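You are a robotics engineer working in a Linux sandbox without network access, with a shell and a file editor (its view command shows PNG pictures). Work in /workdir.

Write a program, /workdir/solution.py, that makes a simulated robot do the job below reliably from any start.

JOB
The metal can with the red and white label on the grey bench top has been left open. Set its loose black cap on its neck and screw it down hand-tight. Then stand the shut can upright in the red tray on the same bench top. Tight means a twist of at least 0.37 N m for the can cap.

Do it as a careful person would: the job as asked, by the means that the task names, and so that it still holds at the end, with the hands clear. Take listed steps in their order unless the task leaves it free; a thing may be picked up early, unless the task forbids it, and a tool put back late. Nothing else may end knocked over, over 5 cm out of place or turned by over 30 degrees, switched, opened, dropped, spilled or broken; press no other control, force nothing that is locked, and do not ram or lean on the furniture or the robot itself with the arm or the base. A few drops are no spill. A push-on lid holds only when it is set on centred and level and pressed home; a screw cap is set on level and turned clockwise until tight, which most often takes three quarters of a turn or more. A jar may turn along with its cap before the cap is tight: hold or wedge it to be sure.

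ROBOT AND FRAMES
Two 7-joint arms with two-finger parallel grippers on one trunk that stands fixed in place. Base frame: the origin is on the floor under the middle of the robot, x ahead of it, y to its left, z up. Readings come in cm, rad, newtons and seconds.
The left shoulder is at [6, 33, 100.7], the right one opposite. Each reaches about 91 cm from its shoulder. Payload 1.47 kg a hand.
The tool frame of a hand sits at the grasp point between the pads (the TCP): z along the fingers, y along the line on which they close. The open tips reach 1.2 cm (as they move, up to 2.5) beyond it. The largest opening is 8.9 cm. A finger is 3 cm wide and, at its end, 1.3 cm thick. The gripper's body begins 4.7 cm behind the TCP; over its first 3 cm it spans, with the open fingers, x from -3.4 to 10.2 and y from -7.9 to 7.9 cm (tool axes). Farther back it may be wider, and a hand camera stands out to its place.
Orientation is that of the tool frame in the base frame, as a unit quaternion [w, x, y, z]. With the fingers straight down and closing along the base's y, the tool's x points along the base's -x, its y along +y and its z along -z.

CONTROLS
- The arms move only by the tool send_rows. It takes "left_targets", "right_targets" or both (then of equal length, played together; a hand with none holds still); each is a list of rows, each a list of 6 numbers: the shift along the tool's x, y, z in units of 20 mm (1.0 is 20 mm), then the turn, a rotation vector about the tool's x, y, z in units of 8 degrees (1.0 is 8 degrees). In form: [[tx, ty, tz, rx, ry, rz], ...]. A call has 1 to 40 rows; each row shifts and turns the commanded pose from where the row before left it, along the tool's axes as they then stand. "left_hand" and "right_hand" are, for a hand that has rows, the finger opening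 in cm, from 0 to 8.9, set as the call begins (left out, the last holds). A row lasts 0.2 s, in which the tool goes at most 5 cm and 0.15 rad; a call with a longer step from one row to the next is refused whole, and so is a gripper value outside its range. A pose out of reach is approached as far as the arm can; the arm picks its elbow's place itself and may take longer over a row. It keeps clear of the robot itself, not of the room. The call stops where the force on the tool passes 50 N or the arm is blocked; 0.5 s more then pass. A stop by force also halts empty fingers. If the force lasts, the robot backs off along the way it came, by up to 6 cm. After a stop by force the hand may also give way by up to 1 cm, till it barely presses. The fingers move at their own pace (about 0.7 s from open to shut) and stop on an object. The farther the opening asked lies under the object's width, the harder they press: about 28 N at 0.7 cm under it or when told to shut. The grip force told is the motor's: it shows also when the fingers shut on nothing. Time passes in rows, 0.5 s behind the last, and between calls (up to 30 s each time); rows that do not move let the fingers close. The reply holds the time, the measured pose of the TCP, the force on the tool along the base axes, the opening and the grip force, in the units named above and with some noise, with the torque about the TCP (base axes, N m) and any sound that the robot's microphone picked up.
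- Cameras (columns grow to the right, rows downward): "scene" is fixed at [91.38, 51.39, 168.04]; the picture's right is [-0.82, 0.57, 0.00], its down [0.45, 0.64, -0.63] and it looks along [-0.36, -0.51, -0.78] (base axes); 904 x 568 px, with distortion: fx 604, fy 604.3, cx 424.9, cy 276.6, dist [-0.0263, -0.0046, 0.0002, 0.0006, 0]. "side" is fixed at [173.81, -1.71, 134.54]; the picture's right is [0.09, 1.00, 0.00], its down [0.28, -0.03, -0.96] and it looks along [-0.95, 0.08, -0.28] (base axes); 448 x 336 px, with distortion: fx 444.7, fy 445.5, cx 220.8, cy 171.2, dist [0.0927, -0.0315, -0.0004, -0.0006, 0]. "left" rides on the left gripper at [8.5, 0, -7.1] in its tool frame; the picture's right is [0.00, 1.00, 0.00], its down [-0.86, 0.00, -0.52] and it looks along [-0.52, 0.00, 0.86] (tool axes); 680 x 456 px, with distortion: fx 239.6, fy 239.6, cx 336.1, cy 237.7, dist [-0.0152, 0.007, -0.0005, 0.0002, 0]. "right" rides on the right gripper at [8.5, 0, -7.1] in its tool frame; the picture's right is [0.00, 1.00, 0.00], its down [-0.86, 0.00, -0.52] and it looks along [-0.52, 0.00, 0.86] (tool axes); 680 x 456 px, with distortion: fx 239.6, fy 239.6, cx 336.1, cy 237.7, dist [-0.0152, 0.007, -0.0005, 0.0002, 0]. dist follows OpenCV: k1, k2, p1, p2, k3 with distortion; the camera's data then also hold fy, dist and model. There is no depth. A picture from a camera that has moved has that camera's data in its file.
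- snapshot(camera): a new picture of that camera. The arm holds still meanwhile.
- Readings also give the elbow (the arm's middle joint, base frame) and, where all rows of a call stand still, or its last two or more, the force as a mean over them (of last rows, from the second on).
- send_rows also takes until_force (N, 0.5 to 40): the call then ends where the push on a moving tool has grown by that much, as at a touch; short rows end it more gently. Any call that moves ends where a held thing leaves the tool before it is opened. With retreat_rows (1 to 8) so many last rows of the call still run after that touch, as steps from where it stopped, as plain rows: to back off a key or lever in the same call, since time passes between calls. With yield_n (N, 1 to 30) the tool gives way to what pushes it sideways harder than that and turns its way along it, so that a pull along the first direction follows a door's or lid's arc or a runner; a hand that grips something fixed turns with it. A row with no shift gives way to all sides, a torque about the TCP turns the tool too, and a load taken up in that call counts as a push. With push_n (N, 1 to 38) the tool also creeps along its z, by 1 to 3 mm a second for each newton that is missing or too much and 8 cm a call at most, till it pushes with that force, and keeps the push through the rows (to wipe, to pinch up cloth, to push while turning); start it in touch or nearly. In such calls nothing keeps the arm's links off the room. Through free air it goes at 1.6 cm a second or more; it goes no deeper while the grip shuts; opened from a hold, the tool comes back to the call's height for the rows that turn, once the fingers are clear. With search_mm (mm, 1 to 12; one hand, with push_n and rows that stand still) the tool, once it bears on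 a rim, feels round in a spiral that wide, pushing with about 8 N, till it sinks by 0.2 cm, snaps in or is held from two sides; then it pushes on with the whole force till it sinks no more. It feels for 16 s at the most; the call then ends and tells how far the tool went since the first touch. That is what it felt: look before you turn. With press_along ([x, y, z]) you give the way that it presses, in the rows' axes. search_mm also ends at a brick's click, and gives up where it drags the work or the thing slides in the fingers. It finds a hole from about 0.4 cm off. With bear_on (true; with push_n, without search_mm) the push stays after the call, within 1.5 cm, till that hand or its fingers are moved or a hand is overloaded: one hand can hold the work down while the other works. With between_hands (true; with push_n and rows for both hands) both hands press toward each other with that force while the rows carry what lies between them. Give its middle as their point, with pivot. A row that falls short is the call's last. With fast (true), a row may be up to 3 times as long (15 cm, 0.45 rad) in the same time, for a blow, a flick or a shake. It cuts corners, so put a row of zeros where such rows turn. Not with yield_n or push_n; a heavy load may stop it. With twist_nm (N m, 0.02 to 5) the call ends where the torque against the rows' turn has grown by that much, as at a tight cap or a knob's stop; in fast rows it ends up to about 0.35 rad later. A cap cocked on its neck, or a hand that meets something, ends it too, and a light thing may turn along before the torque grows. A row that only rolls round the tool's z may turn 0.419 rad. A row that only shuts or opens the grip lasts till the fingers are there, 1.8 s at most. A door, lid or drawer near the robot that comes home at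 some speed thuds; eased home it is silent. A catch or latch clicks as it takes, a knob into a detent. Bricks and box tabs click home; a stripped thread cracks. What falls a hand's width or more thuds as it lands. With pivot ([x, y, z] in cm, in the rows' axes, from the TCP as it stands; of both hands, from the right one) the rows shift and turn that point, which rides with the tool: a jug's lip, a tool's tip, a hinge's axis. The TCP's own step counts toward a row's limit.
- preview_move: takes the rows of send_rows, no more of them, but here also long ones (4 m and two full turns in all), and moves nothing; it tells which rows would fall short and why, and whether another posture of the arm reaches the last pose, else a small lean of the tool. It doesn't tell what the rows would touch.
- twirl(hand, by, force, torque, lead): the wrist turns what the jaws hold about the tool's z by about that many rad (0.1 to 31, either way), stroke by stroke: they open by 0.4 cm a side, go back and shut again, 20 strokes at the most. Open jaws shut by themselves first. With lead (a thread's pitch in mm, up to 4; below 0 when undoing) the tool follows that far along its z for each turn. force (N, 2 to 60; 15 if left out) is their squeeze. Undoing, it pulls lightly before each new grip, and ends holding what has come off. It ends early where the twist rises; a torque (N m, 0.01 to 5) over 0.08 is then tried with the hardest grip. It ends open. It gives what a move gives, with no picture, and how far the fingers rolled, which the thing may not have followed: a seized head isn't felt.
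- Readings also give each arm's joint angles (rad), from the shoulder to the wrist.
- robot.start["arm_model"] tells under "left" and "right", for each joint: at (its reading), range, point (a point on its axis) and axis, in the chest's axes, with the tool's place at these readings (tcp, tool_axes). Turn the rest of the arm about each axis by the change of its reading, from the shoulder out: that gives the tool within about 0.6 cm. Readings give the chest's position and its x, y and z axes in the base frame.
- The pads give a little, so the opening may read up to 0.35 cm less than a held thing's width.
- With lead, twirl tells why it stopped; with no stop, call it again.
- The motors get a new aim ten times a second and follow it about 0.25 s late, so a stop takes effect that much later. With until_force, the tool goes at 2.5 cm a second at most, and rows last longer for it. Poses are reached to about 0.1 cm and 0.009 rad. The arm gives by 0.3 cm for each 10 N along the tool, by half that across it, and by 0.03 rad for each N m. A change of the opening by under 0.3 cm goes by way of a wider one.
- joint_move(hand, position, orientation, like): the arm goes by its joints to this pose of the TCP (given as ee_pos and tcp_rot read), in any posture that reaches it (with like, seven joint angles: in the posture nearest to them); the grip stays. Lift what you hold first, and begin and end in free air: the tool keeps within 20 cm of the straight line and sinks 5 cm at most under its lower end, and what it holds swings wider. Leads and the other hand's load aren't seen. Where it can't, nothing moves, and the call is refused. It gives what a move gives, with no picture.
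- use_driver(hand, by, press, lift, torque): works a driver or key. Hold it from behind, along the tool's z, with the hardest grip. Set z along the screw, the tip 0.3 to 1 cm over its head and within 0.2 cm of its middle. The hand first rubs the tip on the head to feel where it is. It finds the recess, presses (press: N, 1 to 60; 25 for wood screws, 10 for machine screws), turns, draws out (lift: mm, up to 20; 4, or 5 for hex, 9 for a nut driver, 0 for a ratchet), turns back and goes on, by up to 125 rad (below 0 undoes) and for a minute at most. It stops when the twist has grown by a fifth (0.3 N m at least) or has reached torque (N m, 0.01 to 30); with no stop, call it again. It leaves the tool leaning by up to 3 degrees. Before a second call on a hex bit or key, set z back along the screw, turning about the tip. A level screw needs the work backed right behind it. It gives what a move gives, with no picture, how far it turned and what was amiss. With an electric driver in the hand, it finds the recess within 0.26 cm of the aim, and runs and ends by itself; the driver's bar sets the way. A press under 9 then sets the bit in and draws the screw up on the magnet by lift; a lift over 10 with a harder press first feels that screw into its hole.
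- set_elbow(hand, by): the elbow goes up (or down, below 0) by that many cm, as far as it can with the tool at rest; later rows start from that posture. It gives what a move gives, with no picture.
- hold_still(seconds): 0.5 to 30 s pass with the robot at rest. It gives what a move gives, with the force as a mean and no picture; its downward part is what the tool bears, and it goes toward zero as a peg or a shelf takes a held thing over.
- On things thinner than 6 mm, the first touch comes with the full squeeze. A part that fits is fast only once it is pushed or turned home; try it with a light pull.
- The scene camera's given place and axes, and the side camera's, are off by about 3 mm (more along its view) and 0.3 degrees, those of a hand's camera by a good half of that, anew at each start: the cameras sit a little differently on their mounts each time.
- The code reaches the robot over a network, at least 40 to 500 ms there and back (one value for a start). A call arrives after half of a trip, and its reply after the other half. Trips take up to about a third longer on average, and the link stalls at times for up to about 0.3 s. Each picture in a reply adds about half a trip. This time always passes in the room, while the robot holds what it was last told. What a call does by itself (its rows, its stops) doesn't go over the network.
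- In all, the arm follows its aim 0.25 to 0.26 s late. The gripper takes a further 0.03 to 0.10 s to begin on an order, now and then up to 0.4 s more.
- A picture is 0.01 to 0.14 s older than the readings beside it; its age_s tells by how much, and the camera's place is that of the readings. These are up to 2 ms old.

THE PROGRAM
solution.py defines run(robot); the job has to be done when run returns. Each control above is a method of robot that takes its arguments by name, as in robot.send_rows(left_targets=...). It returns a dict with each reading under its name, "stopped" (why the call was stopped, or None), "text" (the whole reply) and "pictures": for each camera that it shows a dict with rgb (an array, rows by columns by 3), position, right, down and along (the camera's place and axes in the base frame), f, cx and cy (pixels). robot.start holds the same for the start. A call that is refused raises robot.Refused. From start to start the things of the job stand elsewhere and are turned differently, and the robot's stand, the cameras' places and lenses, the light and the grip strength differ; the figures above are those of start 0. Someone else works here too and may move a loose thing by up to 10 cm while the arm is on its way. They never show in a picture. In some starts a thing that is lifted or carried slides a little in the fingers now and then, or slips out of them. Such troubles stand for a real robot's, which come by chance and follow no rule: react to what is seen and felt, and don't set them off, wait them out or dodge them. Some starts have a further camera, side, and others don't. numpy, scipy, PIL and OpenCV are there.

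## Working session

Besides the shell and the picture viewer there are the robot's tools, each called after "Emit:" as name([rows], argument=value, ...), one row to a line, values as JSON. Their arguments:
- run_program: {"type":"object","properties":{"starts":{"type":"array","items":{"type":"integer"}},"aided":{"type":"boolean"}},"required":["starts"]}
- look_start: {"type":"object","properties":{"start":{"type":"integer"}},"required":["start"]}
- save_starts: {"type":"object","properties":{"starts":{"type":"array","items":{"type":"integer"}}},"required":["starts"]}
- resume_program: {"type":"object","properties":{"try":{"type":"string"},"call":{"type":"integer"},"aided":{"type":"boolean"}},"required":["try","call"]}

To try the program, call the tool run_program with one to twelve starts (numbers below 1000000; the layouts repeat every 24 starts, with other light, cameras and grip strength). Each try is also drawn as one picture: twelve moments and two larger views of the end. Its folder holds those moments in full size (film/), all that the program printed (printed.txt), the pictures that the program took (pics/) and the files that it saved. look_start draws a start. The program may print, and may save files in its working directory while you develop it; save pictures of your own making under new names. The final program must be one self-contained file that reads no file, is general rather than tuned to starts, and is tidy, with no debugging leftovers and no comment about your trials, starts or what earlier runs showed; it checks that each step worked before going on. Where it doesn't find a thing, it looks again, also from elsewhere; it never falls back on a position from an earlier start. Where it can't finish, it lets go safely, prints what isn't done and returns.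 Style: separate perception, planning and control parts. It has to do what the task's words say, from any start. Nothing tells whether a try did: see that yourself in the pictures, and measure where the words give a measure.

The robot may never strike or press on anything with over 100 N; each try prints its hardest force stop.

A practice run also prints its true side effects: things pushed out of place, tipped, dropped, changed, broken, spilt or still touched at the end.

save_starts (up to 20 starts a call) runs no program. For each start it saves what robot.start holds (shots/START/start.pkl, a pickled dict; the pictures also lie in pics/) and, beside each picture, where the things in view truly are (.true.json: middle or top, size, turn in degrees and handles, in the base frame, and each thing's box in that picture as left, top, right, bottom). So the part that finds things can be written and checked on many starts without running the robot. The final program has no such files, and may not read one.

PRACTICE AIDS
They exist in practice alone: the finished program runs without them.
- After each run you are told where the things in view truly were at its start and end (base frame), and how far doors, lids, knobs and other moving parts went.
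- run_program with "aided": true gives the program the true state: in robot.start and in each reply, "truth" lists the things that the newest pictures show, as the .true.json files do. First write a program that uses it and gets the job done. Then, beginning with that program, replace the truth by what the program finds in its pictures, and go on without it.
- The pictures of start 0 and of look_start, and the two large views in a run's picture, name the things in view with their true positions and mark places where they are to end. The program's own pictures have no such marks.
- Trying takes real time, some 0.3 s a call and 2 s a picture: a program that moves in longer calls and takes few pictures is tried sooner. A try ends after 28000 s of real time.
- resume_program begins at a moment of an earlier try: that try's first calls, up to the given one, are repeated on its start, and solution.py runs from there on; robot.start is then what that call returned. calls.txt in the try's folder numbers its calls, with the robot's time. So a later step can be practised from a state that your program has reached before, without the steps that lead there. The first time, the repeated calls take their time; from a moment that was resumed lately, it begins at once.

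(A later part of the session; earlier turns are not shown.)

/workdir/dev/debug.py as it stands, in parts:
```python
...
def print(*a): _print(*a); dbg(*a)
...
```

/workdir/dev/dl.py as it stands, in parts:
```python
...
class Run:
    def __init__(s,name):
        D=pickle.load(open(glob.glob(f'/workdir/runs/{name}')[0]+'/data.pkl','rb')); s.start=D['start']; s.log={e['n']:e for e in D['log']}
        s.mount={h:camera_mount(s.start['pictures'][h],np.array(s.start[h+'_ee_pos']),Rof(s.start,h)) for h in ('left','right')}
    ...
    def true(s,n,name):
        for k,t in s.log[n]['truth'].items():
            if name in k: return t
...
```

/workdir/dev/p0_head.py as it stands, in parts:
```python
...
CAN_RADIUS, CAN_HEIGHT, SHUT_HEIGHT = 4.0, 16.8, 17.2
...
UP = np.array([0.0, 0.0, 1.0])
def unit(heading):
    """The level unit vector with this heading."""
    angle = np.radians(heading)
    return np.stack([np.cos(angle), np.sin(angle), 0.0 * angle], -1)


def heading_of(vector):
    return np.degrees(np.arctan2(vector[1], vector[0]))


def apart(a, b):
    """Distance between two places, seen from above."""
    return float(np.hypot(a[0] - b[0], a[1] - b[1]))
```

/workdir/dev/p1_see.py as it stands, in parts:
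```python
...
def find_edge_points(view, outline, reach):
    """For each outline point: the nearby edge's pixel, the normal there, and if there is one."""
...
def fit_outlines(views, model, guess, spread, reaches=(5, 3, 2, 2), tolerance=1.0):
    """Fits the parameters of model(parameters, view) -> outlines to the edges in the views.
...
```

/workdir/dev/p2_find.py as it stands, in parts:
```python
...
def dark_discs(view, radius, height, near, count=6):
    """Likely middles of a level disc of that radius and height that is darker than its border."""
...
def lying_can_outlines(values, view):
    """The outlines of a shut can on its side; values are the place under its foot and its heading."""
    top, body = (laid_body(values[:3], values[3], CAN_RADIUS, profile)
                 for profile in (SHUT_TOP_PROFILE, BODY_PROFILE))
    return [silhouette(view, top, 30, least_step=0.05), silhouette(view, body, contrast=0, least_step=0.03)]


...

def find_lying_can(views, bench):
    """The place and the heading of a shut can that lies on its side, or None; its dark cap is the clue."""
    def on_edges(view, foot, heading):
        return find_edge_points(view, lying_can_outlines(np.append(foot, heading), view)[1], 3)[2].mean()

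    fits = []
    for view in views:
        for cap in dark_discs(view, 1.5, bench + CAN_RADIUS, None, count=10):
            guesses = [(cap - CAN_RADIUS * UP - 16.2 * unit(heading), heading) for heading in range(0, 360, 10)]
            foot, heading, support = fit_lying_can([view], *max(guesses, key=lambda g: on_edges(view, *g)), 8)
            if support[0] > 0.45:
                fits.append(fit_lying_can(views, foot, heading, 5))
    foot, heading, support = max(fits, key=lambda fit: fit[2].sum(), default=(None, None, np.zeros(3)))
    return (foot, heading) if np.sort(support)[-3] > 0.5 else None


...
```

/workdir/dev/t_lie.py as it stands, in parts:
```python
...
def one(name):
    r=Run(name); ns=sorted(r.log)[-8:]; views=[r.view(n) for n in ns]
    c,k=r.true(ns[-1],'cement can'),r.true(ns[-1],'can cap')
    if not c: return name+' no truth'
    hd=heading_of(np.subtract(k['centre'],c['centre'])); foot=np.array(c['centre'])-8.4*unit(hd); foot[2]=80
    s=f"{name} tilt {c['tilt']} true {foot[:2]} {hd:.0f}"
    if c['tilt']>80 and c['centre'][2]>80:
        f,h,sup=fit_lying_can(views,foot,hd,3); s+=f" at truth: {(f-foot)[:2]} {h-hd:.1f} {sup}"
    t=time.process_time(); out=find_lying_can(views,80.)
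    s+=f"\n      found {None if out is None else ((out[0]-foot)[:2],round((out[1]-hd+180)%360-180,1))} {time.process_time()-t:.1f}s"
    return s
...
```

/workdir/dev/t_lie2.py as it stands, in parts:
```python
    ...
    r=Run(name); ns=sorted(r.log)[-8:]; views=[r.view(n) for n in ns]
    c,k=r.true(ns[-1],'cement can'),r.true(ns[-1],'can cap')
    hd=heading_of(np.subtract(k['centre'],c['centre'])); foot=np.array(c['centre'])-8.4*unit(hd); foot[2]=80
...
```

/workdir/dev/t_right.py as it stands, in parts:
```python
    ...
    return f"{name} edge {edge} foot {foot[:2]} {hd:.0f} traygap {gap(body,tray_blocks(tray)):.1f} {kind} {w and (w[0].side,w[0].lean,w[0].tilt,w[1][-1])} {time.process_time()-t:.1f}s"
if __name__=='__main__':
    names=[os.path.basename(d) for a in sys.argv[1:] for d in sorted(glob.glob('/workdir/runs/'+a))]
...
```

View /workdir/pics/lie2.png

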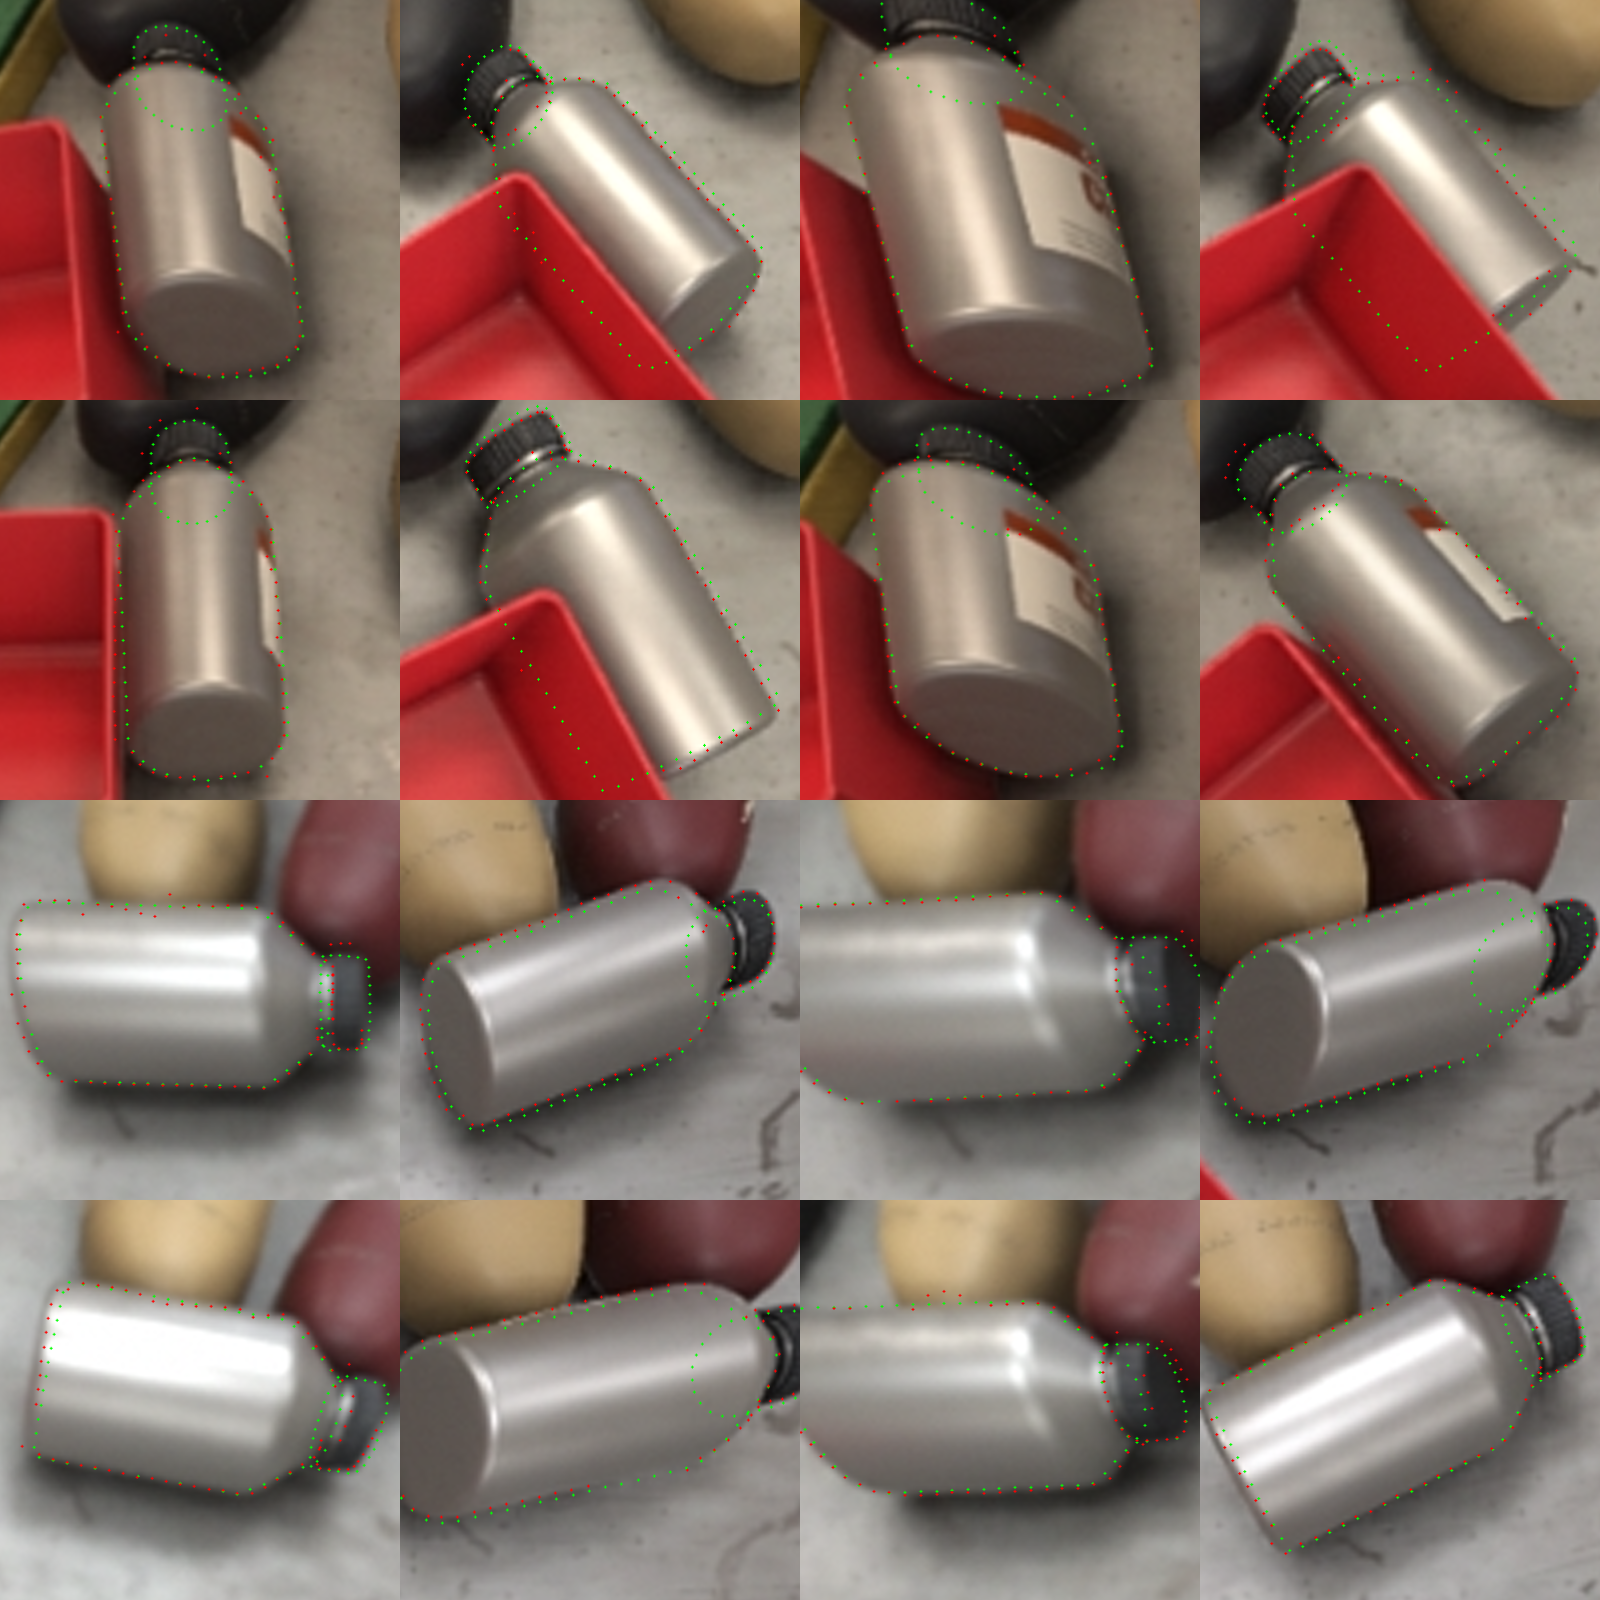

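View /workdir/pics/top.png

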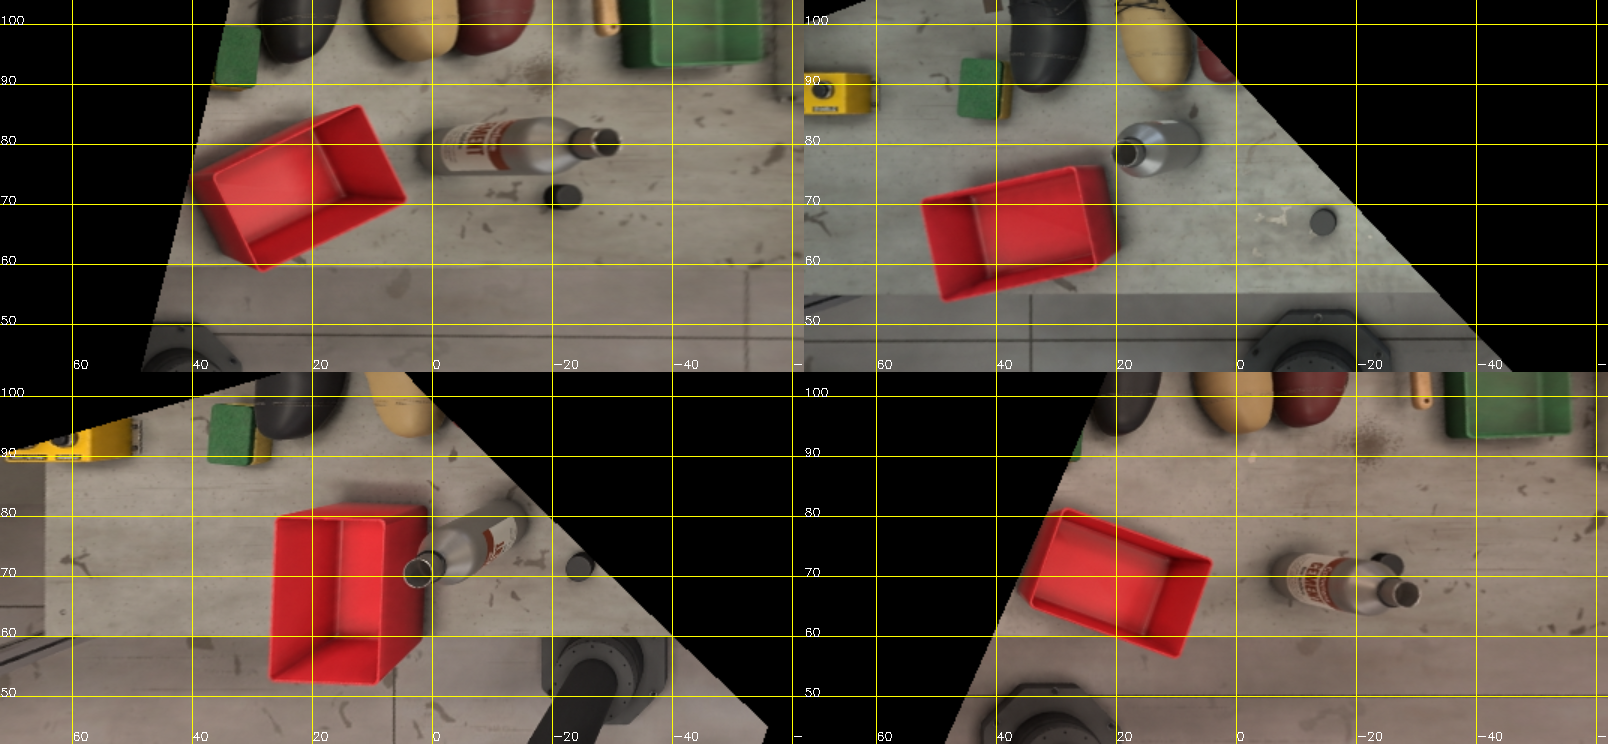

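```bash
cd /workdir/dev; cat > t_lie3.py <<'E'
from dl import *
import os,time
from multiprocessing import Pool
def fit(views, foot, heading, reach):
    values, support = fit_outlines(views, lying_can_outlines, [*foot, heading], [1, 1, 0.01, 8],(reach, reach / 2, 3, 2))
    return values[:3], values[3], support[:,1]
def find(views, bench):
    def on_edges(view, foot, heading):
        return find_edge_points(view, lying_can_outlines(np.append(foot, heading), view)[1], 3)[2].mean()
    fits = []
    for view in views:
        for cap in dark_discs(view, 1.5, bench + CAN_RADIUS, None, count=10):
            guesses = [(cap - CAN_RADIUS * UP - 16.2 * unit(heading), heading) for heading in range(0, 360, 10)]
            foot, heading, support = fit([view], *max(guesses, key=lambda g: on_edges(view, *g)), 8)
            if support[0] > 0.4:
                fits.append(fit(views, foot, heading, 5))
    return fits
def one(name):
    r=Run(name); L=open(f'/workdir/runs/{name}/log.txt').read().split('\n')
    i=next((i for i,l in enumerate(L) if 'find_lying_can' in l),len(L))
    ns=[int(l.split()[0][1:]) for l in L[:i] if ' snap ' in l and 'scene' not in l][-8:]
    views=[r.view(n) for n in ns]
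    c,k=r.true(ns[-1],'cement can'),r.true(ns[-1],'can cap')
    hd=heading_of(np.subtract(k['centre'],c['centre'])); foot=np.array(c['centre'])-8.4*unit(hd); foot[2]=80
    s=f"{name} tilt {c['tilt']} true {foot[:2]} {hd:.0f}"
    if c['tilt']>80 and c['centre'][2]>80:
        f,h,sup=fit(views,foot,hd,3); s+=f" at truth: {np.sort(sup)[::-1]} {sup.mean():.2f}"
    t=time.process_time(); fits=find(views,80.)
    good=[f for f in fits if apart(f[0],foot)<1]; bad=[f for f in fits if apart(f[0],foot)>=1]
    for nm,fs in (('good',good),('bad',bad)):
        if fs:
            b=max(fs,key=lambda f:f[2].sum()); s+=f"\n     {nm} {len(fs)} {(b[0]-foot)[:2]} {np.sort(b[2])[::-1]} {b[2].mean():.2f}"
    return s+f' {time.process_time()-t:.0f}s'
if __name__=='__main__':
    names=[os.path.basename(d) for a in sys.argv[1:] for d in sorted(glob.glob('/workdir/runs/'+a))]
    with Pool(2) as P:
        for s in P.imap(one,names): print(s,flush=True)
E
python3 t_lie3.py '060*' '059*' 032_start322 046_start60
```

```text
060_start440 tilt 90 true [79.12 12.69] 28 at truth: [0.72 0.67 0.65 0.65 0.55 0.25 0.23 0.12] 0.48
     good 2 [0.5 0. ] [0.53 0.53 0.45 0.45 0.38 0.18 0.13 0.1 ] 0.35
     bad 19 [27.71 -4.68] [0.55 0.52 0.48 0.47 0.47 0.45 0.43 0.33] 0.46 15s
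060_start441 tilt 90 true [75.76 11.72] -53 at truth: [0.87 0.85 0.78 0.77 0.72 0.7  0.55 0.45] 0.71
     good 8 [0.08 0.01] [0.87 0.85 0.77 0.77 0.72 0.7  0.55 0.43] 0.71
     bad 9 [-1.83 -2.02] [0.5  0.47 0.4  0.4  0.37 0.33 0.3  0.28] 0.38 14s
060_start443 tilt 90 true [68.62 -0.98] -18 at truth: [0.75 0.68 0.67 0.63 0.63 0.47 0.45 0.22] 0.56
     good 7 [0.1  0.16] [0.75 0.68 0.67 0.67 0.63 0.47 0.47 0.2 ] 0.57
     bad 18 [38.29  4.27] [0.48 0.45 0.43 0.42 0.37 0.37 0.32 0.32] 0.39 16s
060_start445 tilt 90 true [76.13  8.87] -54 at truth: [0.85 0.82 0.82 0.72 0.68 0.65 0.63 0.62] 0.72
     good 7 [0.05 0.12] [0.85 0.83 0.83 0.72 0.68 0.65 0.65 0.63] 0.73
     bad 16 [ 1.34 -1.63] [0.63 0.62 0.6  0.6  0.58 0.55 0.48 0.38] 0.56 15s
060_start446 tilt 91 true [61.19 17.08] -127 at truth: [0.72 0.63 0.6  0.57 0.52 0.35 0.28 0.18] 0.48
     good 5 [0.2  0.05] [0.7  0.62 0.6  0.6  0.53 0.4  0.28 0.18] 0.49
     bad 10 [40.66 -4.36] [0.53 0.5  0.47 0.43 0.42 0.4  0.38 0.38] 0.44 15s
060_start449 tilt 90 true [67.89 -0.93] -112 at truth: [0.8  0.72 0.7  0.67 0.65 0.6  0.57 0.42] 0.64
     good 5 [-0.07  0.17] [0.8  0.72 0.72 0.68 0.67 0.62 0.57 0.42] 0.65
     bad 17 [34.92 10.43] [0.43 0.38 0.38 0.38 0.35 0.33 0.33 0.25] 0.36 17s
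060_start450 tilt 90 true [78.87 15.05] 7 at truth: [0.73 0.67 0.67 0.67 0.63 0.6  0.58 0.4 ] 0.62
     good 6 [-0.03 -0.03] [0.77 0.67 0.67 0.65 0.65 0.6  0.57 0.4 ] 0.62
     bad 19 [28.47 -7.53] [0.57 0.55 0.52 0.37 0.35 0.32 0.3  0.2 ] 0.40 22s
060_start455 tilt 90 true [70.24 -9.87] 21 at truth: [0.7  0.65 0.63 0.62 0.5  0.45 0.45 0.33] 0.54
     good 3 [-0.02  0.02] [0.68 0.67 0.63 0.63 0.48 0.47 0.43 0.33] 0.54
     bad 9 [40.78 -3.38] [0.43 0.38 0.33 0.32 0.25 0.25 0.22 0.18] 0.30 17s
060_start456 tilt 90 true [88.69  9.38] -77 at truth: [0.77 0.73 0.63 0.6  0.32 0.32 0.17 0.15] 0.46
     good 6 [0.33 0.28] [0.77 0.73 0.63 0.6  0.33 0.32 0.17 0.15] 0.46
     bad 16 [ 0.87 -1.85] [0.68 0.65 0.55 0.38 0.28 0.27 0.17 0.17] 0.39 19s
059_start440 tilt 90 true [82.42  6.19] 24 at truth: [0.78 0.78 0.73 0.7  0.65 0.35 0.25 0.25] 0.56
     good 3 [0.14 0.11] [0.8  0.78 0.73 0.7  0.67 0.33 0.25 0.25] 0.56
     bad 19 [24.89  1.32] [0.65 0.57 0.53 0.5  0.45 0.42 0.4  0.33] 0.48 20s
059_start441 tilt 90 true [80.66 14.92] -53 at truth: [0.85 0.75 0.72 0.68 0.68 0.67 0.63 0.55] 0.69
     good 6 [0.13 0.09] [0.85 0.73 0.72 0.7  0.68 0.68 0.63 0.53] 0.69
     bad 15 [ 1.45 -1.68] [0.63 0.6  0.58 0.55 0.5  0.5  0.43 0.42] 0.53 22s
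059_start442 tilt 0 true [ 62.6 -10.5] 0
     bad 14 [39.95 18.21] [0.48 0.45 0.43 0.42 0.4  0.4  0.35 0.35] 0.41 20s
059_start443 tilt 90 true [68.61  0.17] -24 at truth: [0.75 0.73 0.7  0.63 0.6  0.58 0.58 0.38] 0.62
     good 10 [0.02 0.03] [0.75 0.72 0.68 0.67 0.63 0.62 0.6  0.38] 0.63
     bad 17 [ 2.08 -0.8 ] [0.63 0.55 0.53 0.52 0.48 0.48 0.43 0.3 ] 0.49 26s
059_start444 tilt 90 true [-10.2  -48.17] -0
     bad 10 [105.75  23.03] [0.4  0.4  0.38 0.27 0.25 0.23 0.12 0.1 ] 0.27 20s
059_start445 tilt 90 true [74.89 10.08] -66 at truth: [0.9  0.87 0.82 0.75 0.72 0.62 0.58 0.57] 0.73
     good 9 [-0.05  0.17] [0.9  0.87 0.82 0.75 0.72 0.63 0.6  0.58] 0.73
     bad 15 [ 0.86 -1.84] [0.68 0.67 0.65 0.58 0.52 0.47 0.47 0.43] 0.56 29s
059_start446 tilt 90 true [63.23 14.54] -124 at truth: [0.68 0.55 0.5  0.5  0.48 0.47 0.43 0.28] 0.49
     good 7 [0.07 0.05] [0.7  0.6  0.52 0.52 0.48 0.45 0.4  0.27] 0.49
     bad 11 [ -7.07 -10.3 ] [0.68 0.65 0.55 0.5  0.47 0.42 0.38 0.25] 0.49 27s
059_start448 tilt 90 true [73.92 16.52] -4 at truth: [0.82 0.72 0.68 0.65 0.63 0.63 0.47 0.25] 0.61
     good 8 [0.13 0.24] [0.82 0.72 0.7  0.67 0.63 0.62 0.52 0.25] 0.61
     bad 8 [32.82 -4.47] [0.48 0.47 0.45 0.42 0.32 0.27 0.25 0.25] 0.36 23s
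059_start449 tilt 90 true [71.59 -3.3 ] -89 at truth: [0.87 0.85 0.82 0.73 0.73 0.7  0.67 0.63] 0.75
     good 6 [-0.04  0.03] [0.88 0.85 0.82 0.77 0.73 0.7  0.65 0.63] 0.75
     bad 20 [30.61 -3.28] [0.6  0.57 0.5  0.45 0.45 0.45 0.38 0.2 ] 0.45 27s
059_start450 tilt 90 true [79.75 11.81] 11 at truth: [0.82 0.8  0.78 0.73 0.72 0.7  0.67 0.63] 0.73
     good 4 [ 0.02 -0.07] [0.82 0.82 0.77 0.73 0.72 0.7  0.67 0.62] 0.73
     bad 10 [27.04 -4.26] [0.57 0.53 0.43 0.4  0.37 0.35 0.33 0.33] 0.41 21s
059_start455 tilt 90 true [ 70.49 -10.03] 18 at truth: [0.68 0.65 0.62 0.52 0.5  0.45 0.38 0.33] 0.52
     good 8 [-0.06  0.04] [0.68 0.65 0.63 0.52 0.5  0.47 0.38 0.32] 0.52
     bad 12 [36.13 13.09] [0.47 0.4  0.35 0.33 0.32 0.32 0.32 0.22] 0.34 23s
059_start456 tilt 90 true [81.36  6.72] -98 at truth: [0.8  0.75 0.73 0.68 0.68 0.62 0.62 0.42] 0.66
     good 7 [-0.09  0.22] [0.8  0.75 0.72 0.7  0.68 0.63 0.63 0.43] 0.67
     bad 17 [ -1.78 -12.49] [0.75 0.68 0.6  0.6  0.58 0.55 0.52 0.28] 0.57 24s
032_start322 tilt 90 true [ 67.62 -12.92] 18 at truth: [0.8  0.72 0.62 0.62 0.58 0.57 0.5  0.28] 0.59
     good 8 [-0.08  0.08] [0.82 0.72 0.62 0.6  0.58 0.57 0.52 0.3 ] 0.59
     bad 15 [34.84 21.95] [0.53 0.45 0.45 0.43 0.38 0.37 0.32 0.25] 0.40 24s
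046_start60 tilt 90 true [77.25 23.63] -97 at truth: [0.8  0.72 0.7  0.7  0.68 0.58 0.57 0.45] 0.65
     good 11 [0.06 0.03] [0.82 0.73 0.72 0.7  0.68 0.57 0.57 0.43] 0.65
     bad 11 [-0.23 -2.4 ] [0.72 0.65 0.6  0.53 0.48 0.45 0.45 0.35] 0.53 24s
```

```bash
cd /workdir; L=runs/060_start450/log.txt; grep -n "could not go to rest" $L; n=$(grep -n "could not go to rest" $L | head -1 | cut -d: -f1); sed -n "$((n-12)),$((n+16))p" $L | grep -v "find_thing\|find_tray" | cut -c1-230; echo ......; for n in $(grep -n "has slipped" $L | cut -d: -f1); do sed -n "$((n-9)),$((n+12))p" $L | grep -v "find_thing\|find_tray" | cut -c1-200; echo ....; done; grep -l "could not go to rest" runs/*/printed.txt | wc -l
```

```text
136:The left hand could not go to rest: it found no way there; nothing moved
The cap is tightened to 0.64 N m.
== clear_hands
  #72 [165] r send_ 6  p=[ 65.68  -7.01 105.85] F=[0. 1. 0.] Tz=-0.02 w=6.23 q=[ 0.3  1.   0.9  0.3 -0.7  1.9 -0.7] ez=114  
  #73 [166] r send_ 1  p=[ 65.66  -7.03 105.89] F=[-0.  1.  1.] Tz=0.01 w=6.23 q=[ 0.3  1.   0.9  0.3 -0.7  1.9 -0.7] ez=114  
  #74 [170] r send_ 16 {'right_hand': 8.9} p=[ 50.09 -47.99 117.94] F=[0. 0. 0.] Tz=0.0 w=8.9 q=[-2.4  0.9  2.2  2.1 -0.3  0.9 -0.5] ez=122  
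  #75 [171] r joint 0  p=[ 50.05 -47.97 117.98] F=[-0. -0. -0.] Tz=0.01 w=8.9 q=[-2.2  1.   2.2  2.1 -0.5  1.  -0.3] ez=119  
  #76 [172] r set_e 0 {'by': np.float64(-14.310000000000002)} p=[ 50.12 -48.   117.89] F=[ 1.  1. -0.] Tz=0.04 w=8.9 q=[-1.7  1.6  2.4  2.  -1.2  1.6  0. ] ez=104  
  #77 [173] l send_ 3 {'left_hand': 8.9} p=[65.65 -7.16 87.14] F=[-0.  0. -0.] Tz=0.0 w=8.87 q=[-1.7 -1.5  2.   1.9  0.3 -0.9  1. ] ez=101  
  #78 [175] l send_ 6  p=[58.47 -3.79 87.97] F=[-1.  0.  0.] Tz=0.01 w=8.87 q=[-1.5 -1.4  2.   2.2  0.3 -1.   1. ] ez=104  
  #79 [177] l send_ 6  p=[ 58.43  -3.8  105.07] F=[-0.  0. -0.] Tz=-0.02 w=8.87 q=[-1.4 -0.9  1.7  2.3 -0.1 -0.8  1. ] ez=118  
  #80 [182] l send_ 19 {'left_hand': 8.9} p=[ 50.05  47.95 118.06] F=[0. 0. 0.] Tz=0.02 w=8.87 q=[-1.3  0.2  0.7  1.4 -2.5 -1.2  2. ] ez=129  
  REFUSED joint_move [ 50.  48. 118.] it found no way there; nothing moved
The left hand could not go to rest: it found no way there; nothing moved
== survey
  #81 [185] r send_ 10  p=[ 54.16 -19.88 116.12] F=[ 0. -0. -0.] Tz=-0.02 w=8.9 q=[-1.3  1.1  2.3  2.1 -1.3  1.3  0.8] ez=116  
  #82 [187] l send_ 9  p=[ 54.    24.03 115.83] F=[ 0.  0. -0.] Tz=0.02 w=8.87 q=[-1.5 -0.3  1.2  1.6 -2.5 -1.   2.7] ez=129  
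  #83 snap right
  #84 snap left
      read_scene -> Scene(bench=np.float64(80.0), edge=59.75, tray=Tray(centre=array([70.82, 30.56, 79.95]), heading=np.float64(22.876392357415845)), can=array([65.85, -7.19, 80.  ]), cap=None, cap_axis=None, can_axis=None) (1.8s)
== move_can
== take_can
  #85 [193] r send_ 10  p=[ 50.04 -48.08 117.99] F=[1. 0. 0.] Tz=0.02 w=8.9 q=[-1.7  1.6  2.4  2.  -1.2  1.6  0. ] ez=104  
  #86 [196] l send_ 12  p=[ 53.94   3.87 112.33] F=[-1.  1. -1.] Tz=0.01 w=8.87 q=[-1.7 -1.4  0.8  1.4 -1.6 -1.5  3.1] ez=110  
      preview left hand would fall short: row 1, 2, 3, 4, 5, 6 (row 1: joint 7 at its end (1 is at the shoulder); short by 17.6 cm and 0.227 rad; another posture of the arm reaches the last pose)
  #87 [202] l joint 0  p=[ 54.21 -10.5  110.04] F=[-0.  0.  1.] Tz=0.01 w=8.87 q=[ 1.8  0.6 -1.1  1.6 -0.4  0.9  1.4] ez=124  
      preview every row is in reach
......
  #230 snap left
      refine_can_from_side -> [75.71 14.82 80.  ] (0.0s)
      tray_has_moved -> False (0.1s)
  #231 [540] l send_ 1  p=[69.62 13.22 94.16] F=[ 0.  1. -1.] Tz=0.01 w=8.87 q=[-0.6  0.9  1.4  1.9 -2.   1.2  1.8] ez=118  
  #232 [544] l send_ 7 {'until_force': 4} p=[75.08 14.62 90.26] F=[-0. -0.  1.] Tz=-0.01 w=8.87 q=[-0.5  1.   1.2  1.7 -2.1  1.1  1.7] ez=114  
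  #233 [545] l send_ 4 {'left_hand': 0.0} p=[75.07 14.63 90.28] F=[1. 0. 0.] Tz=-0.02 w=7.86 q=[-0.5  1.   1.2  1.7 -2.1  1.1  1.7] ez=114  
  #234 [548] l send_ 5  p=[ 75.04  14.72 102.18] F=[-0.  0. -0.] Tz=0.05 w=4.14 q=[-0.6  0.9  1.4  1.7 -1.9  1.2  1.5] ez=118  
        TRUE ment can [75.7, 14.6, 91.6] 2 -1.0
        TRUE can cap [75.7, 14.9, 99.5] 2 9.0
Setback: what the left hand held has slipped
== clear_hands
  #235 [549] r joint 0  p=[ 50.05 -48.02 118.06] F=[ 0. -0. -0.] Tz=-0.03 w=8.87 q=[-2.2  1.   2.2  2.1 -0.6  1.  -0.3] ez=118  
  #236 [550] r set_e 0 {'by': np.float64(-14.189999999999998)} p=[ 50.06 -47.94 118.01] F=[-0.  1. -1.] Tz=-0.02 w=8.87 q=[-1.7  1.6  2.4  2.  -1.2  1.6  0. ] ez=104  
  #237 [551] l send_ 1  p=[ 75.05  14.63 102.21] F=[-0.  0. -0.] Tz=0.02 w=4.14 q=[-0.6  0.9  1.4  1.7 -1.9  1.2  1.5] ez=118  
  #238 [552] l send_ 1  p=[ 75.14  14.64 102.22] F=[ 0.  1. -0.] Tz=0.0 w=4.14 q=[-0.6  0.9  1.4  1.7 -1.9  1.2  1.5] ez=118  
        TRUE ment can [75.8, 14.4, 91.6] 3 -1.0
  #239 [554] l send_ 25 {'until_force': 3} p=[75.08 14.58 99.16] F=[-0. -0.  0.] Tz=-0.02 w=4.14 q=[-0.6  0.9  1.3  1.7 -1.9  1.2  1.6] ez=117 stopped in row 8 (left hand): the force on the tool chang
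        TRUE ment can [75.7, 14.3, 88.5] 3 -1.0
        TRUE can cap [75.7, 14.7, 96.5] 3 9.0
  #240 [556] l send_ 3 {'left_hand': 6.2} p=[75.08 14.58 99.16] F=[0. 1. 0.] Tz=0.03 w=6.18 q=[-0.6  0.9  1.3  1.7 -1.9  1.2  1.6] ez=117  
        TRUE ment can [75.8, 13.9, 88.4] 0 -1.0
        TRUE can cap [75.8, 13.9, 96.4] 0 9.0
....
      tray_has_moved -> False (0.1s)
  #256 [581] l send_ 2  p=[69.69 13.39 94.23] F=[-1.  1.  0.] Tz=0.03 w=8.89 q=[-0.8  1.   1.4  2.  -2.1  1.1  1.6] ez=116  
  #257 [585] l send_ 7 {'until_force': 4} p=[75.33 14.   90.16] F=[-1. -1.  0.] Tz=-0.01 w=8.89 q=[-0.6  1.1  1.3  1.8 -2.2  1.   1.6] ez=112  
  #258 [586] l send_ 4 {'left_hand': 0.0} p=[75.34 14.02 90.2 ] F=[ 1. -0.  1.] Tz=-0.02 w=7.88 q=[-0.6  1.1  1.3  1.8 -2.2  1.   1.6] ez=112  
        TRUE ment can [75.8, 14.1, 88.4] 0 -1.0
        TRUE can cap [75.8, 14.1, 96.4] 0 9.0
  #259 [588] l send_ 5  p=[ 75.32  13.85 102.22] F=[1. 0. 0.] Tz=-0.01 w=0.01 q=[-0.7  1.   1.5  1.7 -2.   1.1  1.4] ez=116 stopped in row 5 (left hand): the held thing left the tool; the commanded po
        TRUE ment can [75.8, 15.0, 88.4] 0 -8.0
        TRUE can cap [75.8, 15.0, 96.4] 0 2.0
Setback: what the left hand held has slipped
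== clear_hands
  #260 [590] r joint 0  p=[ 50.01 -48.   117.97] F=[-0.  1. -0.] Tz=0.0 w=8.87 q=[-2.2  1.   2.2  2.1 -0.5  1.  -0.3] ez=118  
  #261 [591] r set_e 0 {'by': np.float64(-13.700000000000003)} p=[ 50.03 -47.96 118.03] F=[-1.  2.  0.] Tz=-0.03 w=8.87 q=[-1.7  1.6  2.4  2.  -1.2  1.5  0. ] ez=105  
  #262 [593] l send_ 3 {'left_hand': 6.2} p=[ 75.33  13.85 102.18] F=[ 0. -0.  0.] Tz=-0.02 w=6.24 q=[-0.7  1.   1.5  1.7 -2.   1.1  1.4] ez=116  
  #263 [595] l send_ 6  p=[ 68.78  13.37 106.72] F=[ 0. -0. -0.] Tz=-0.01 w=6.24 q=[-0.8  0.9  1.7  1.9 -1.8  1.1  1.4] ez=120  
  #264 [596] l send_ 1  p=[ 68.77  13.36 106.75] F=[ 0.  0. -0.] Tz=-0.03 w=6.24 q=[-0.8  0.9  1.7  1.9 -1.8  1.1  1.4] ez=120  
  #265 [600] l send_ 14 {'left_hand': 8.9} p=[ 50.19  47.95 117.79] F=[-1.  0. -0.] Tz=-0.02 w=8.86 q=[-1.8  1.5  2.3  2.  -1.1  1.4 -0. ] ez=107  
  #266 [601] l joint 0  p=[ 50.01  47.99 118.07] F=[-1.  1.  0.] Tz=0.01 w=8.86 q=[-2.2  1.   2.2  2.1 -0.6  1.  -0.3] ez=118  
  #267 [602] l set_e 0 {'by': np.float64(-13.969999999999999)} p=[ 50.08  47.87 118.  ] F=[-0.  0. -0.] Tz=0.03 w=8.86 q=[-1.7  1.6  2.4  2.  -1.2  1.5  0. ] ez=105  
== survey
  #268 [605] r send_ 10  p=[ 54.16 -19.92 116.1 ] F=[-1.  1. -0.] Tz=0.03 w=8.87 q=[-1.3  1.1  2.3  2.1 -1.3  1.3  0.8] ez=118  
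  #269 [608] l send_ 9  p=[ 54.09  24.15 116.24] F=[ 0.  0. -1.] Tz=0.01 w=8.86 q=[-1.4  1.1  2.3  2.1 -1.3  1.3  0.8] ez=116  
....
5
```

```bash
cd /workdir; for s in 441 443 445 446 449 455; do echo "--- $s"; awk '/^== right_can/{p=1} /^== clear_hands/{p=0} p' runs/060_start$s/log.txt | grep -v "snap\|can cap\|preview" | cut -c1-175 | sed 's/F=.*w=/w=/; s/stopped in row.*/STOP/' | tail -12; done
```

```text
--- 441
  #189 [453] r send_ 14  p=[ 71.27  -7.94 110.08] w=8.89 q=[-0.2  1.   1.5  0.7 -1.   1.6  1.6] ez=115  
  #190 [454] r send_ 5 {'right_hand': 8.9} p=[71.76 -7.56 95.88] w=8.89 q=[-0.4  1.2  1.5  1.2 -1.1  1.3  1.7] ez=111  
  #192 [456] r send_ 2  p=[72.74 -6.2  90.54] w=8.89 q=[-0.4  1.3  1.4  1.2 -1.1  1.2  1.7] ez=109  
  #193 [457] r send_ 1  p=[72.51 -5.98 90.49] w=8.89 q=[-0.4  1.3  1.4  1.2 -1.1  1.2  1.7] ez=109  
  #194 [460] r send_ 7 {'until_force': 4} p=[73.52 -3.94 84.57] w=8.89 q=[-0.3  1.4  1.4  1.2 -1.2  1.1  1.7] ez=106  
  #195 [462] r send_ 4 {'right_hand': 0.0} p=[73.51 -3.92 84.56] w=7.92 q=[-0.3  1.4  1.4  1.2 -1.2  1.1  1.7] ez=106  
  #196 [469] r send_ 26  p=[72.57  4.52 93.49] w=7.92 q=[-0.4  1.1  1.2  1.6 -3.   0.6  2. ] ez=111  
        TRUE ment can [73.2, 4.9, 91.6] 1 146.0
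  #197 [471] r send_ 8 {'until_force': 3} p=[72.37  4.75 90.19] w=7.92 q=[-0.4  1.4  1.3  1.6 -3.1  0.6  1.8] ez=105 STOP
        TRUE ment can [73.0, 5.1, 88.4] 0 146.0
  #198 [472] r send_ 3 {'right_hand': 8.9} p=[72.21  4.99 90.28] w=8.86 q=[-0.4  1.3  1.3  1.6 -3.   0.6  1.8] ez=105  
        TRUE ment can [72.8, 5.3, 88.4] 0 146.0
--- 443
  #193 [496] l send_ 1  p=[ 50.06  47.98 117.94] w=8.88 q=[-1.7  1.6  2.4  2.  -1.2  1.6  0.1] ez=104  
  #194 [500] r send_ 15  p=[ 72.05 -13.08 110.05] w=8.89 q=[-0.4  1.   1.6  0.9 -1.   1.6  1.7] ez=115  
  #195 [502] r send_ 5 {'right_hand': 8.9} p=[ 71.76 -12.77  96.05] w=8.89 q=[-0.6  1.2  1.6  1.4 -1.2  1.3  1.8] ez=111  
  #197 [504] r send_ 2  p=[ 73.18 -11.29  90.29] w=8.89 q=[-0.5  1.3  1.5  1.3 -1.2  1.2  1.9] ez=108  
  #198 [505] r send_ 1  p=[ 72.99 -11.21  90.55] w=8.89 q=[-0.5  1.3  1.5  1.3 -1.2  1.2  1.8] ez=108  
  #199 [508] r send_ 7 {'until_force': 4} p=[74.59 -9.28 84.44] w=8.89 q=[-0.4  1.4  1.4  1.2 -1.3  1.1  1.8] ez=105  
  #200 [510] r send_ 4 {'right_hand': 0.0} p=[74.6  -9.3  84.48] w=7.92 q=[-0.4  1.4  1.4  1.2 -1.3  1.1  1.8] ez=105  
  #201 [516] r send_ 27  p=[76.73 -0.07 93.64] w=7.92 q=[-0.4  1.2  1.2  1.5 -3.   0.5  1.9] ez=109  
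        TRUE ment can [77.3, 0.2, 91.6] 1 -130.0
  #202 [519] r send_ 9 {'until_force': 3} p=[76.68 -0.26 90.34] w=7.92 q=[-0.4  1.3  1.2  1.5 -3.1  0.6  1.9] ez=107 STOP
        TRUE ment can [77.3, 0.0, 88.5] 0 -131.0
  #203 [520] r send_ 3 {'right_hand': 8.9} p=[76.59 -0.08 90.48] w=8.87 q=[-0.4  1.3  1.2  1.6 -3.1  0.6  1.9] ez=107  
--- 445
  #196 [476] r send_ 5 {'right_hand': 8.9} p=[72.7  -3.37 96.16] w=8.9 q=[-0.3  1.3  1.5  1.  -1.1  1.3  1.7] ez=110  
  #198 [478] r send_ 3  p=[73.4  -1.3  90.24] w=8.9 q=[-0.2  1.3  1.4  1.  -1.2  1.2  1.7] ez=107  
  #199 [479] r send_ 1  p=[73.49 -1.3  90.6 ] w=8.9 q=[-0.2  1.3  1.5  1.  -1.2  1.2  1.6] ez=107  
  #200 [482] r send_ 7 {'until_force': 4} p=[74.79  0.91 84.71] w=8.9 q=[-0.1  1.4  1.4  0.9 -1.2  1.2  1.6] ez=104  
  #201 [483] r send_ 1 {'until_force': 4} p=[74.62  0.86 84.67] w=8.9 q=[-0.1  1.4  1.4  0.9 -1.2  1.2  1.6] ez=104  
  #202 [485] r send_ 4 {'right_hand': 0.0} p=[74.63  0.85 84.69] w=7.92 q=[-0.1  1.4  1.4  0.9 -1.2  1.2  1.6] ez=104  
  #203 [490] r send_ 25  p=[72.51  2.08 93.37] w=7.92 q=[-0.4  1.1  1.2  1.7 -3.   0.6  2. ] ez=111  
        TRUE ment can [73.3, 2.5, 91.4] 1 53.0
  #204 [493] r send_ 8 {'until_force': 3} p=[72.3   2.45 90.45] w=7.92 q=[-0.5  1.5  1.4  1.7 -3.   0.6  1.7] ez=102 STOP
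        TRUE ment can [73.1, 2.8, 88.5] 1 53.0
  #205 [495] r send_ 3 {'right_hand': 8.9} p=[72.14  2.67 90.47] w=8.88 q=[-0.5  1.5  1.4  1.7 -3.   0.7  1.7] ez=103  
        TRUE ment can [72.9, 2.9, 88.4] 0 53.0
--- 446
  #156 [352] l send_ 19  p=[ 53.86   7.2  109.95] w=8.91 q=[-0.3  1.   1.9  1.3 -1.2  2.1 -1.1] ez=118  
  #157 [354] l send_ 5 {'left_hand': 8.9} p=[53.55  7.59 96.87] w=8.91 q=[-0.5  1.2  1.8  1.7 -1.3  1.9 -1. ] ez=112  
  #159 [355] l send_ 3  p=[54.32  7.87 90.89] w=8.91 q=[-0.5  1.3  1.8  1.8 -1.4  1.8 -1. ] ez=110  
  #160 [356] l send_ 1  p=[54.23  8.08 90.8 ] w=8.91 q=[-0.5  1.3  1.8  1.8 -1.4  1.8 -1. ] ez=109  
  #161 [360] l send_ 7 {'until_force': 4} p=[54.92  8.77 84.66] w=8.91 q=[-0.5  1.4  1.7  1.8 -1.5  1.7 -1. ] ez=107  
  #162 [361] l send_ 4 {'left_hand': 0.0} p=[54.91  8.77 84.68] w=7.67 q=[-0.5  1.4  1.7  1.8 -1.5  1.7 -1. ] ez=107  
  #163 [367] l send_ 27  p=[67.83  3.46 93.49] w=7.67 q=[-0.8  1.8  1.6  2.  -3.   0.8  1.3] ez=94  
        TRUE ment can [68.6, 3.1, 91.4] 1 50.0
  #164 [369] l send_ 8 {'until_force': 3} p=[67.77  3.48 90.83] w=7.67 q=[-0.8  1.5  1.4  2.  -3.1  0.8  1.6] ez=102  
        TRUE ment can [68.5, 3.1, 88.7] 1 50.0
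  #165 [370] l send_ 3 {'left_hand': 8.9} p=[67.76  3.48 90.84] w=8.88 q=[-0.8  1.5  1.4  2.  -3.1  0.8  1.6] ez=102  
        TRUE ment can [68.5, 3.2, 88.4] 0 50.0
--- 449
== right_can
  #151 [360] r send_ 3  p=[ 49.86 -48.2  118.17] w=8.88 q=[-1.7  1.6  2.4  2.  -1.2  1.5  0. ] ez=105  
  #152 [364] l send_ 17  p=[ 59.09 -10.41 109.87] w=8.9 q=[ 0.3  1.   1.5  0.8 -1.5  1.8 -0.8] ez=117  
  #153 [366] l send_ 5 {'left_hand': 8.9} p=[ 58.96 -10.81  96.14] w=8.9 q=[ 0.   1.1  1.5  1.3 -1.5  1.6 -0.6] ez=113  
  #155 [368] l send_ 3  p=[ 61.44 -10.67  90.36] w=8.9 q=[ 0.   1.2  1.5  1.3 -1.6  1.5 -0.6] ez=110  
  #156 [371] l send_ 7 {'until_force': 4} p=[ 63.85 -10.34  84.55] w=8.9 q=[ 0.1  1.3  1.4  1.2 -1.7  1.4 -0.6] ez=107  
  #157 [373] l send_ 4 {'left_hand': 0.0} p=[ 63.84 -10.37  84.59] w=7.91 q=[ 0.1  1.3  1.4  1.2 -1.7  1.4 -0.6] ez=107  
  #158 [378] l send_ 25  p=[67.57 -7.39 93.43] w=7.91 q=[-0.5  1.8  1.6  1.8 -3.   0.7  1.3] ez=94  
        TRUE ment can [68.1, -7.8, 91.5] 1 53.0
  #159 [381] l send_ 8 {'until_force': 3} p=[67.43 -7.45 90.29] w=7.91 q=[-0.5  1.5  1.4  1.8 -3.1  0.7  1.7] ez=103 STOP
        TRUE ment can [68.0, -7.8, 88.4] 0 54.0
  #160 [382] l send_ 3 {'left_hand': 8.9} p=[67.43 -7.43 90.37] w=8.87 q=[-0.5  1.5  1.4  1.8 -3.1  0.7  1.7] ez=102  
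--- 455
  #167 [430] r send_ 2  p=[ 74.48 -34.28  90.65] w=8.87 q=[ 0.3  1.1 -0.6  0.7  0.1  1.5 -0.4] ez=111  
  #168 [431] r send_ 1  p=[ 74.62 -34.33  90.54] w=8.87 q=[ 0.4  1.  -0.6  0.8  0.1  1.5 -0.4] ez=112  
  #169 [432] r send_ 1  p=[ 74.52 -34.26  90.43] w=8.87 q=[ 0.4  1.  -0.6  0.8  0.1  1.5 -0.4] ez=112  
  #170 [435] r send_ 7 {'until_force': 4} p=[ 74.22 -36.64  84.36] w=8.87 q=[ 0.4  1.1 -0.6  1.   0.1  1.3 -0.4] ez=112  
  #171 [436] r send_ 1 {'until_force': 4} p=[ 74.31 -36.72  84.58] w=8.87 q=[ 0.4  1.  -0.6  1.   0.1  1.3 -0.4] ez=112  
  #172 [438] r send_ 4 {'right_hand': 0.0} p=[ 74.3  -36.71  84.57] w=7.88 q=[ 0.4  1.  -0.6  1.   0.1  1.3 -0.4] ez=112  
        TRUE ment can [72.3, -37.8, 83.9] 90 -69.0
  #173 [444] r send_ 21  p=[ 72.12 -33.69  93.53] w=7.88 q=[-0.7  1.   1.   2.1  0.1 -1.1 -0.8] ez=115  
        TRUE ment can [72.9, -33.7, 91.3] 0 -54.0
  #174 [446] r send_ 9 {'until_force': 3} p=[ 72.19 -33.74  90.61] w=7.88 q=[-0.7  1.   0.9  2.1  0.  -1.1 -0.8] ez=113 STOP
        TRUE ment can [73.0, -33.7, 88.4] 0 -54.0
  #175 [449] r send_ 3 {'right_hand': 8.9} p=[ 72.13 -33.83  90.62] w=8.88 q=[-0.7  1.   0.9  2.1  0.  -1.1 -0.8] ez=113  
```

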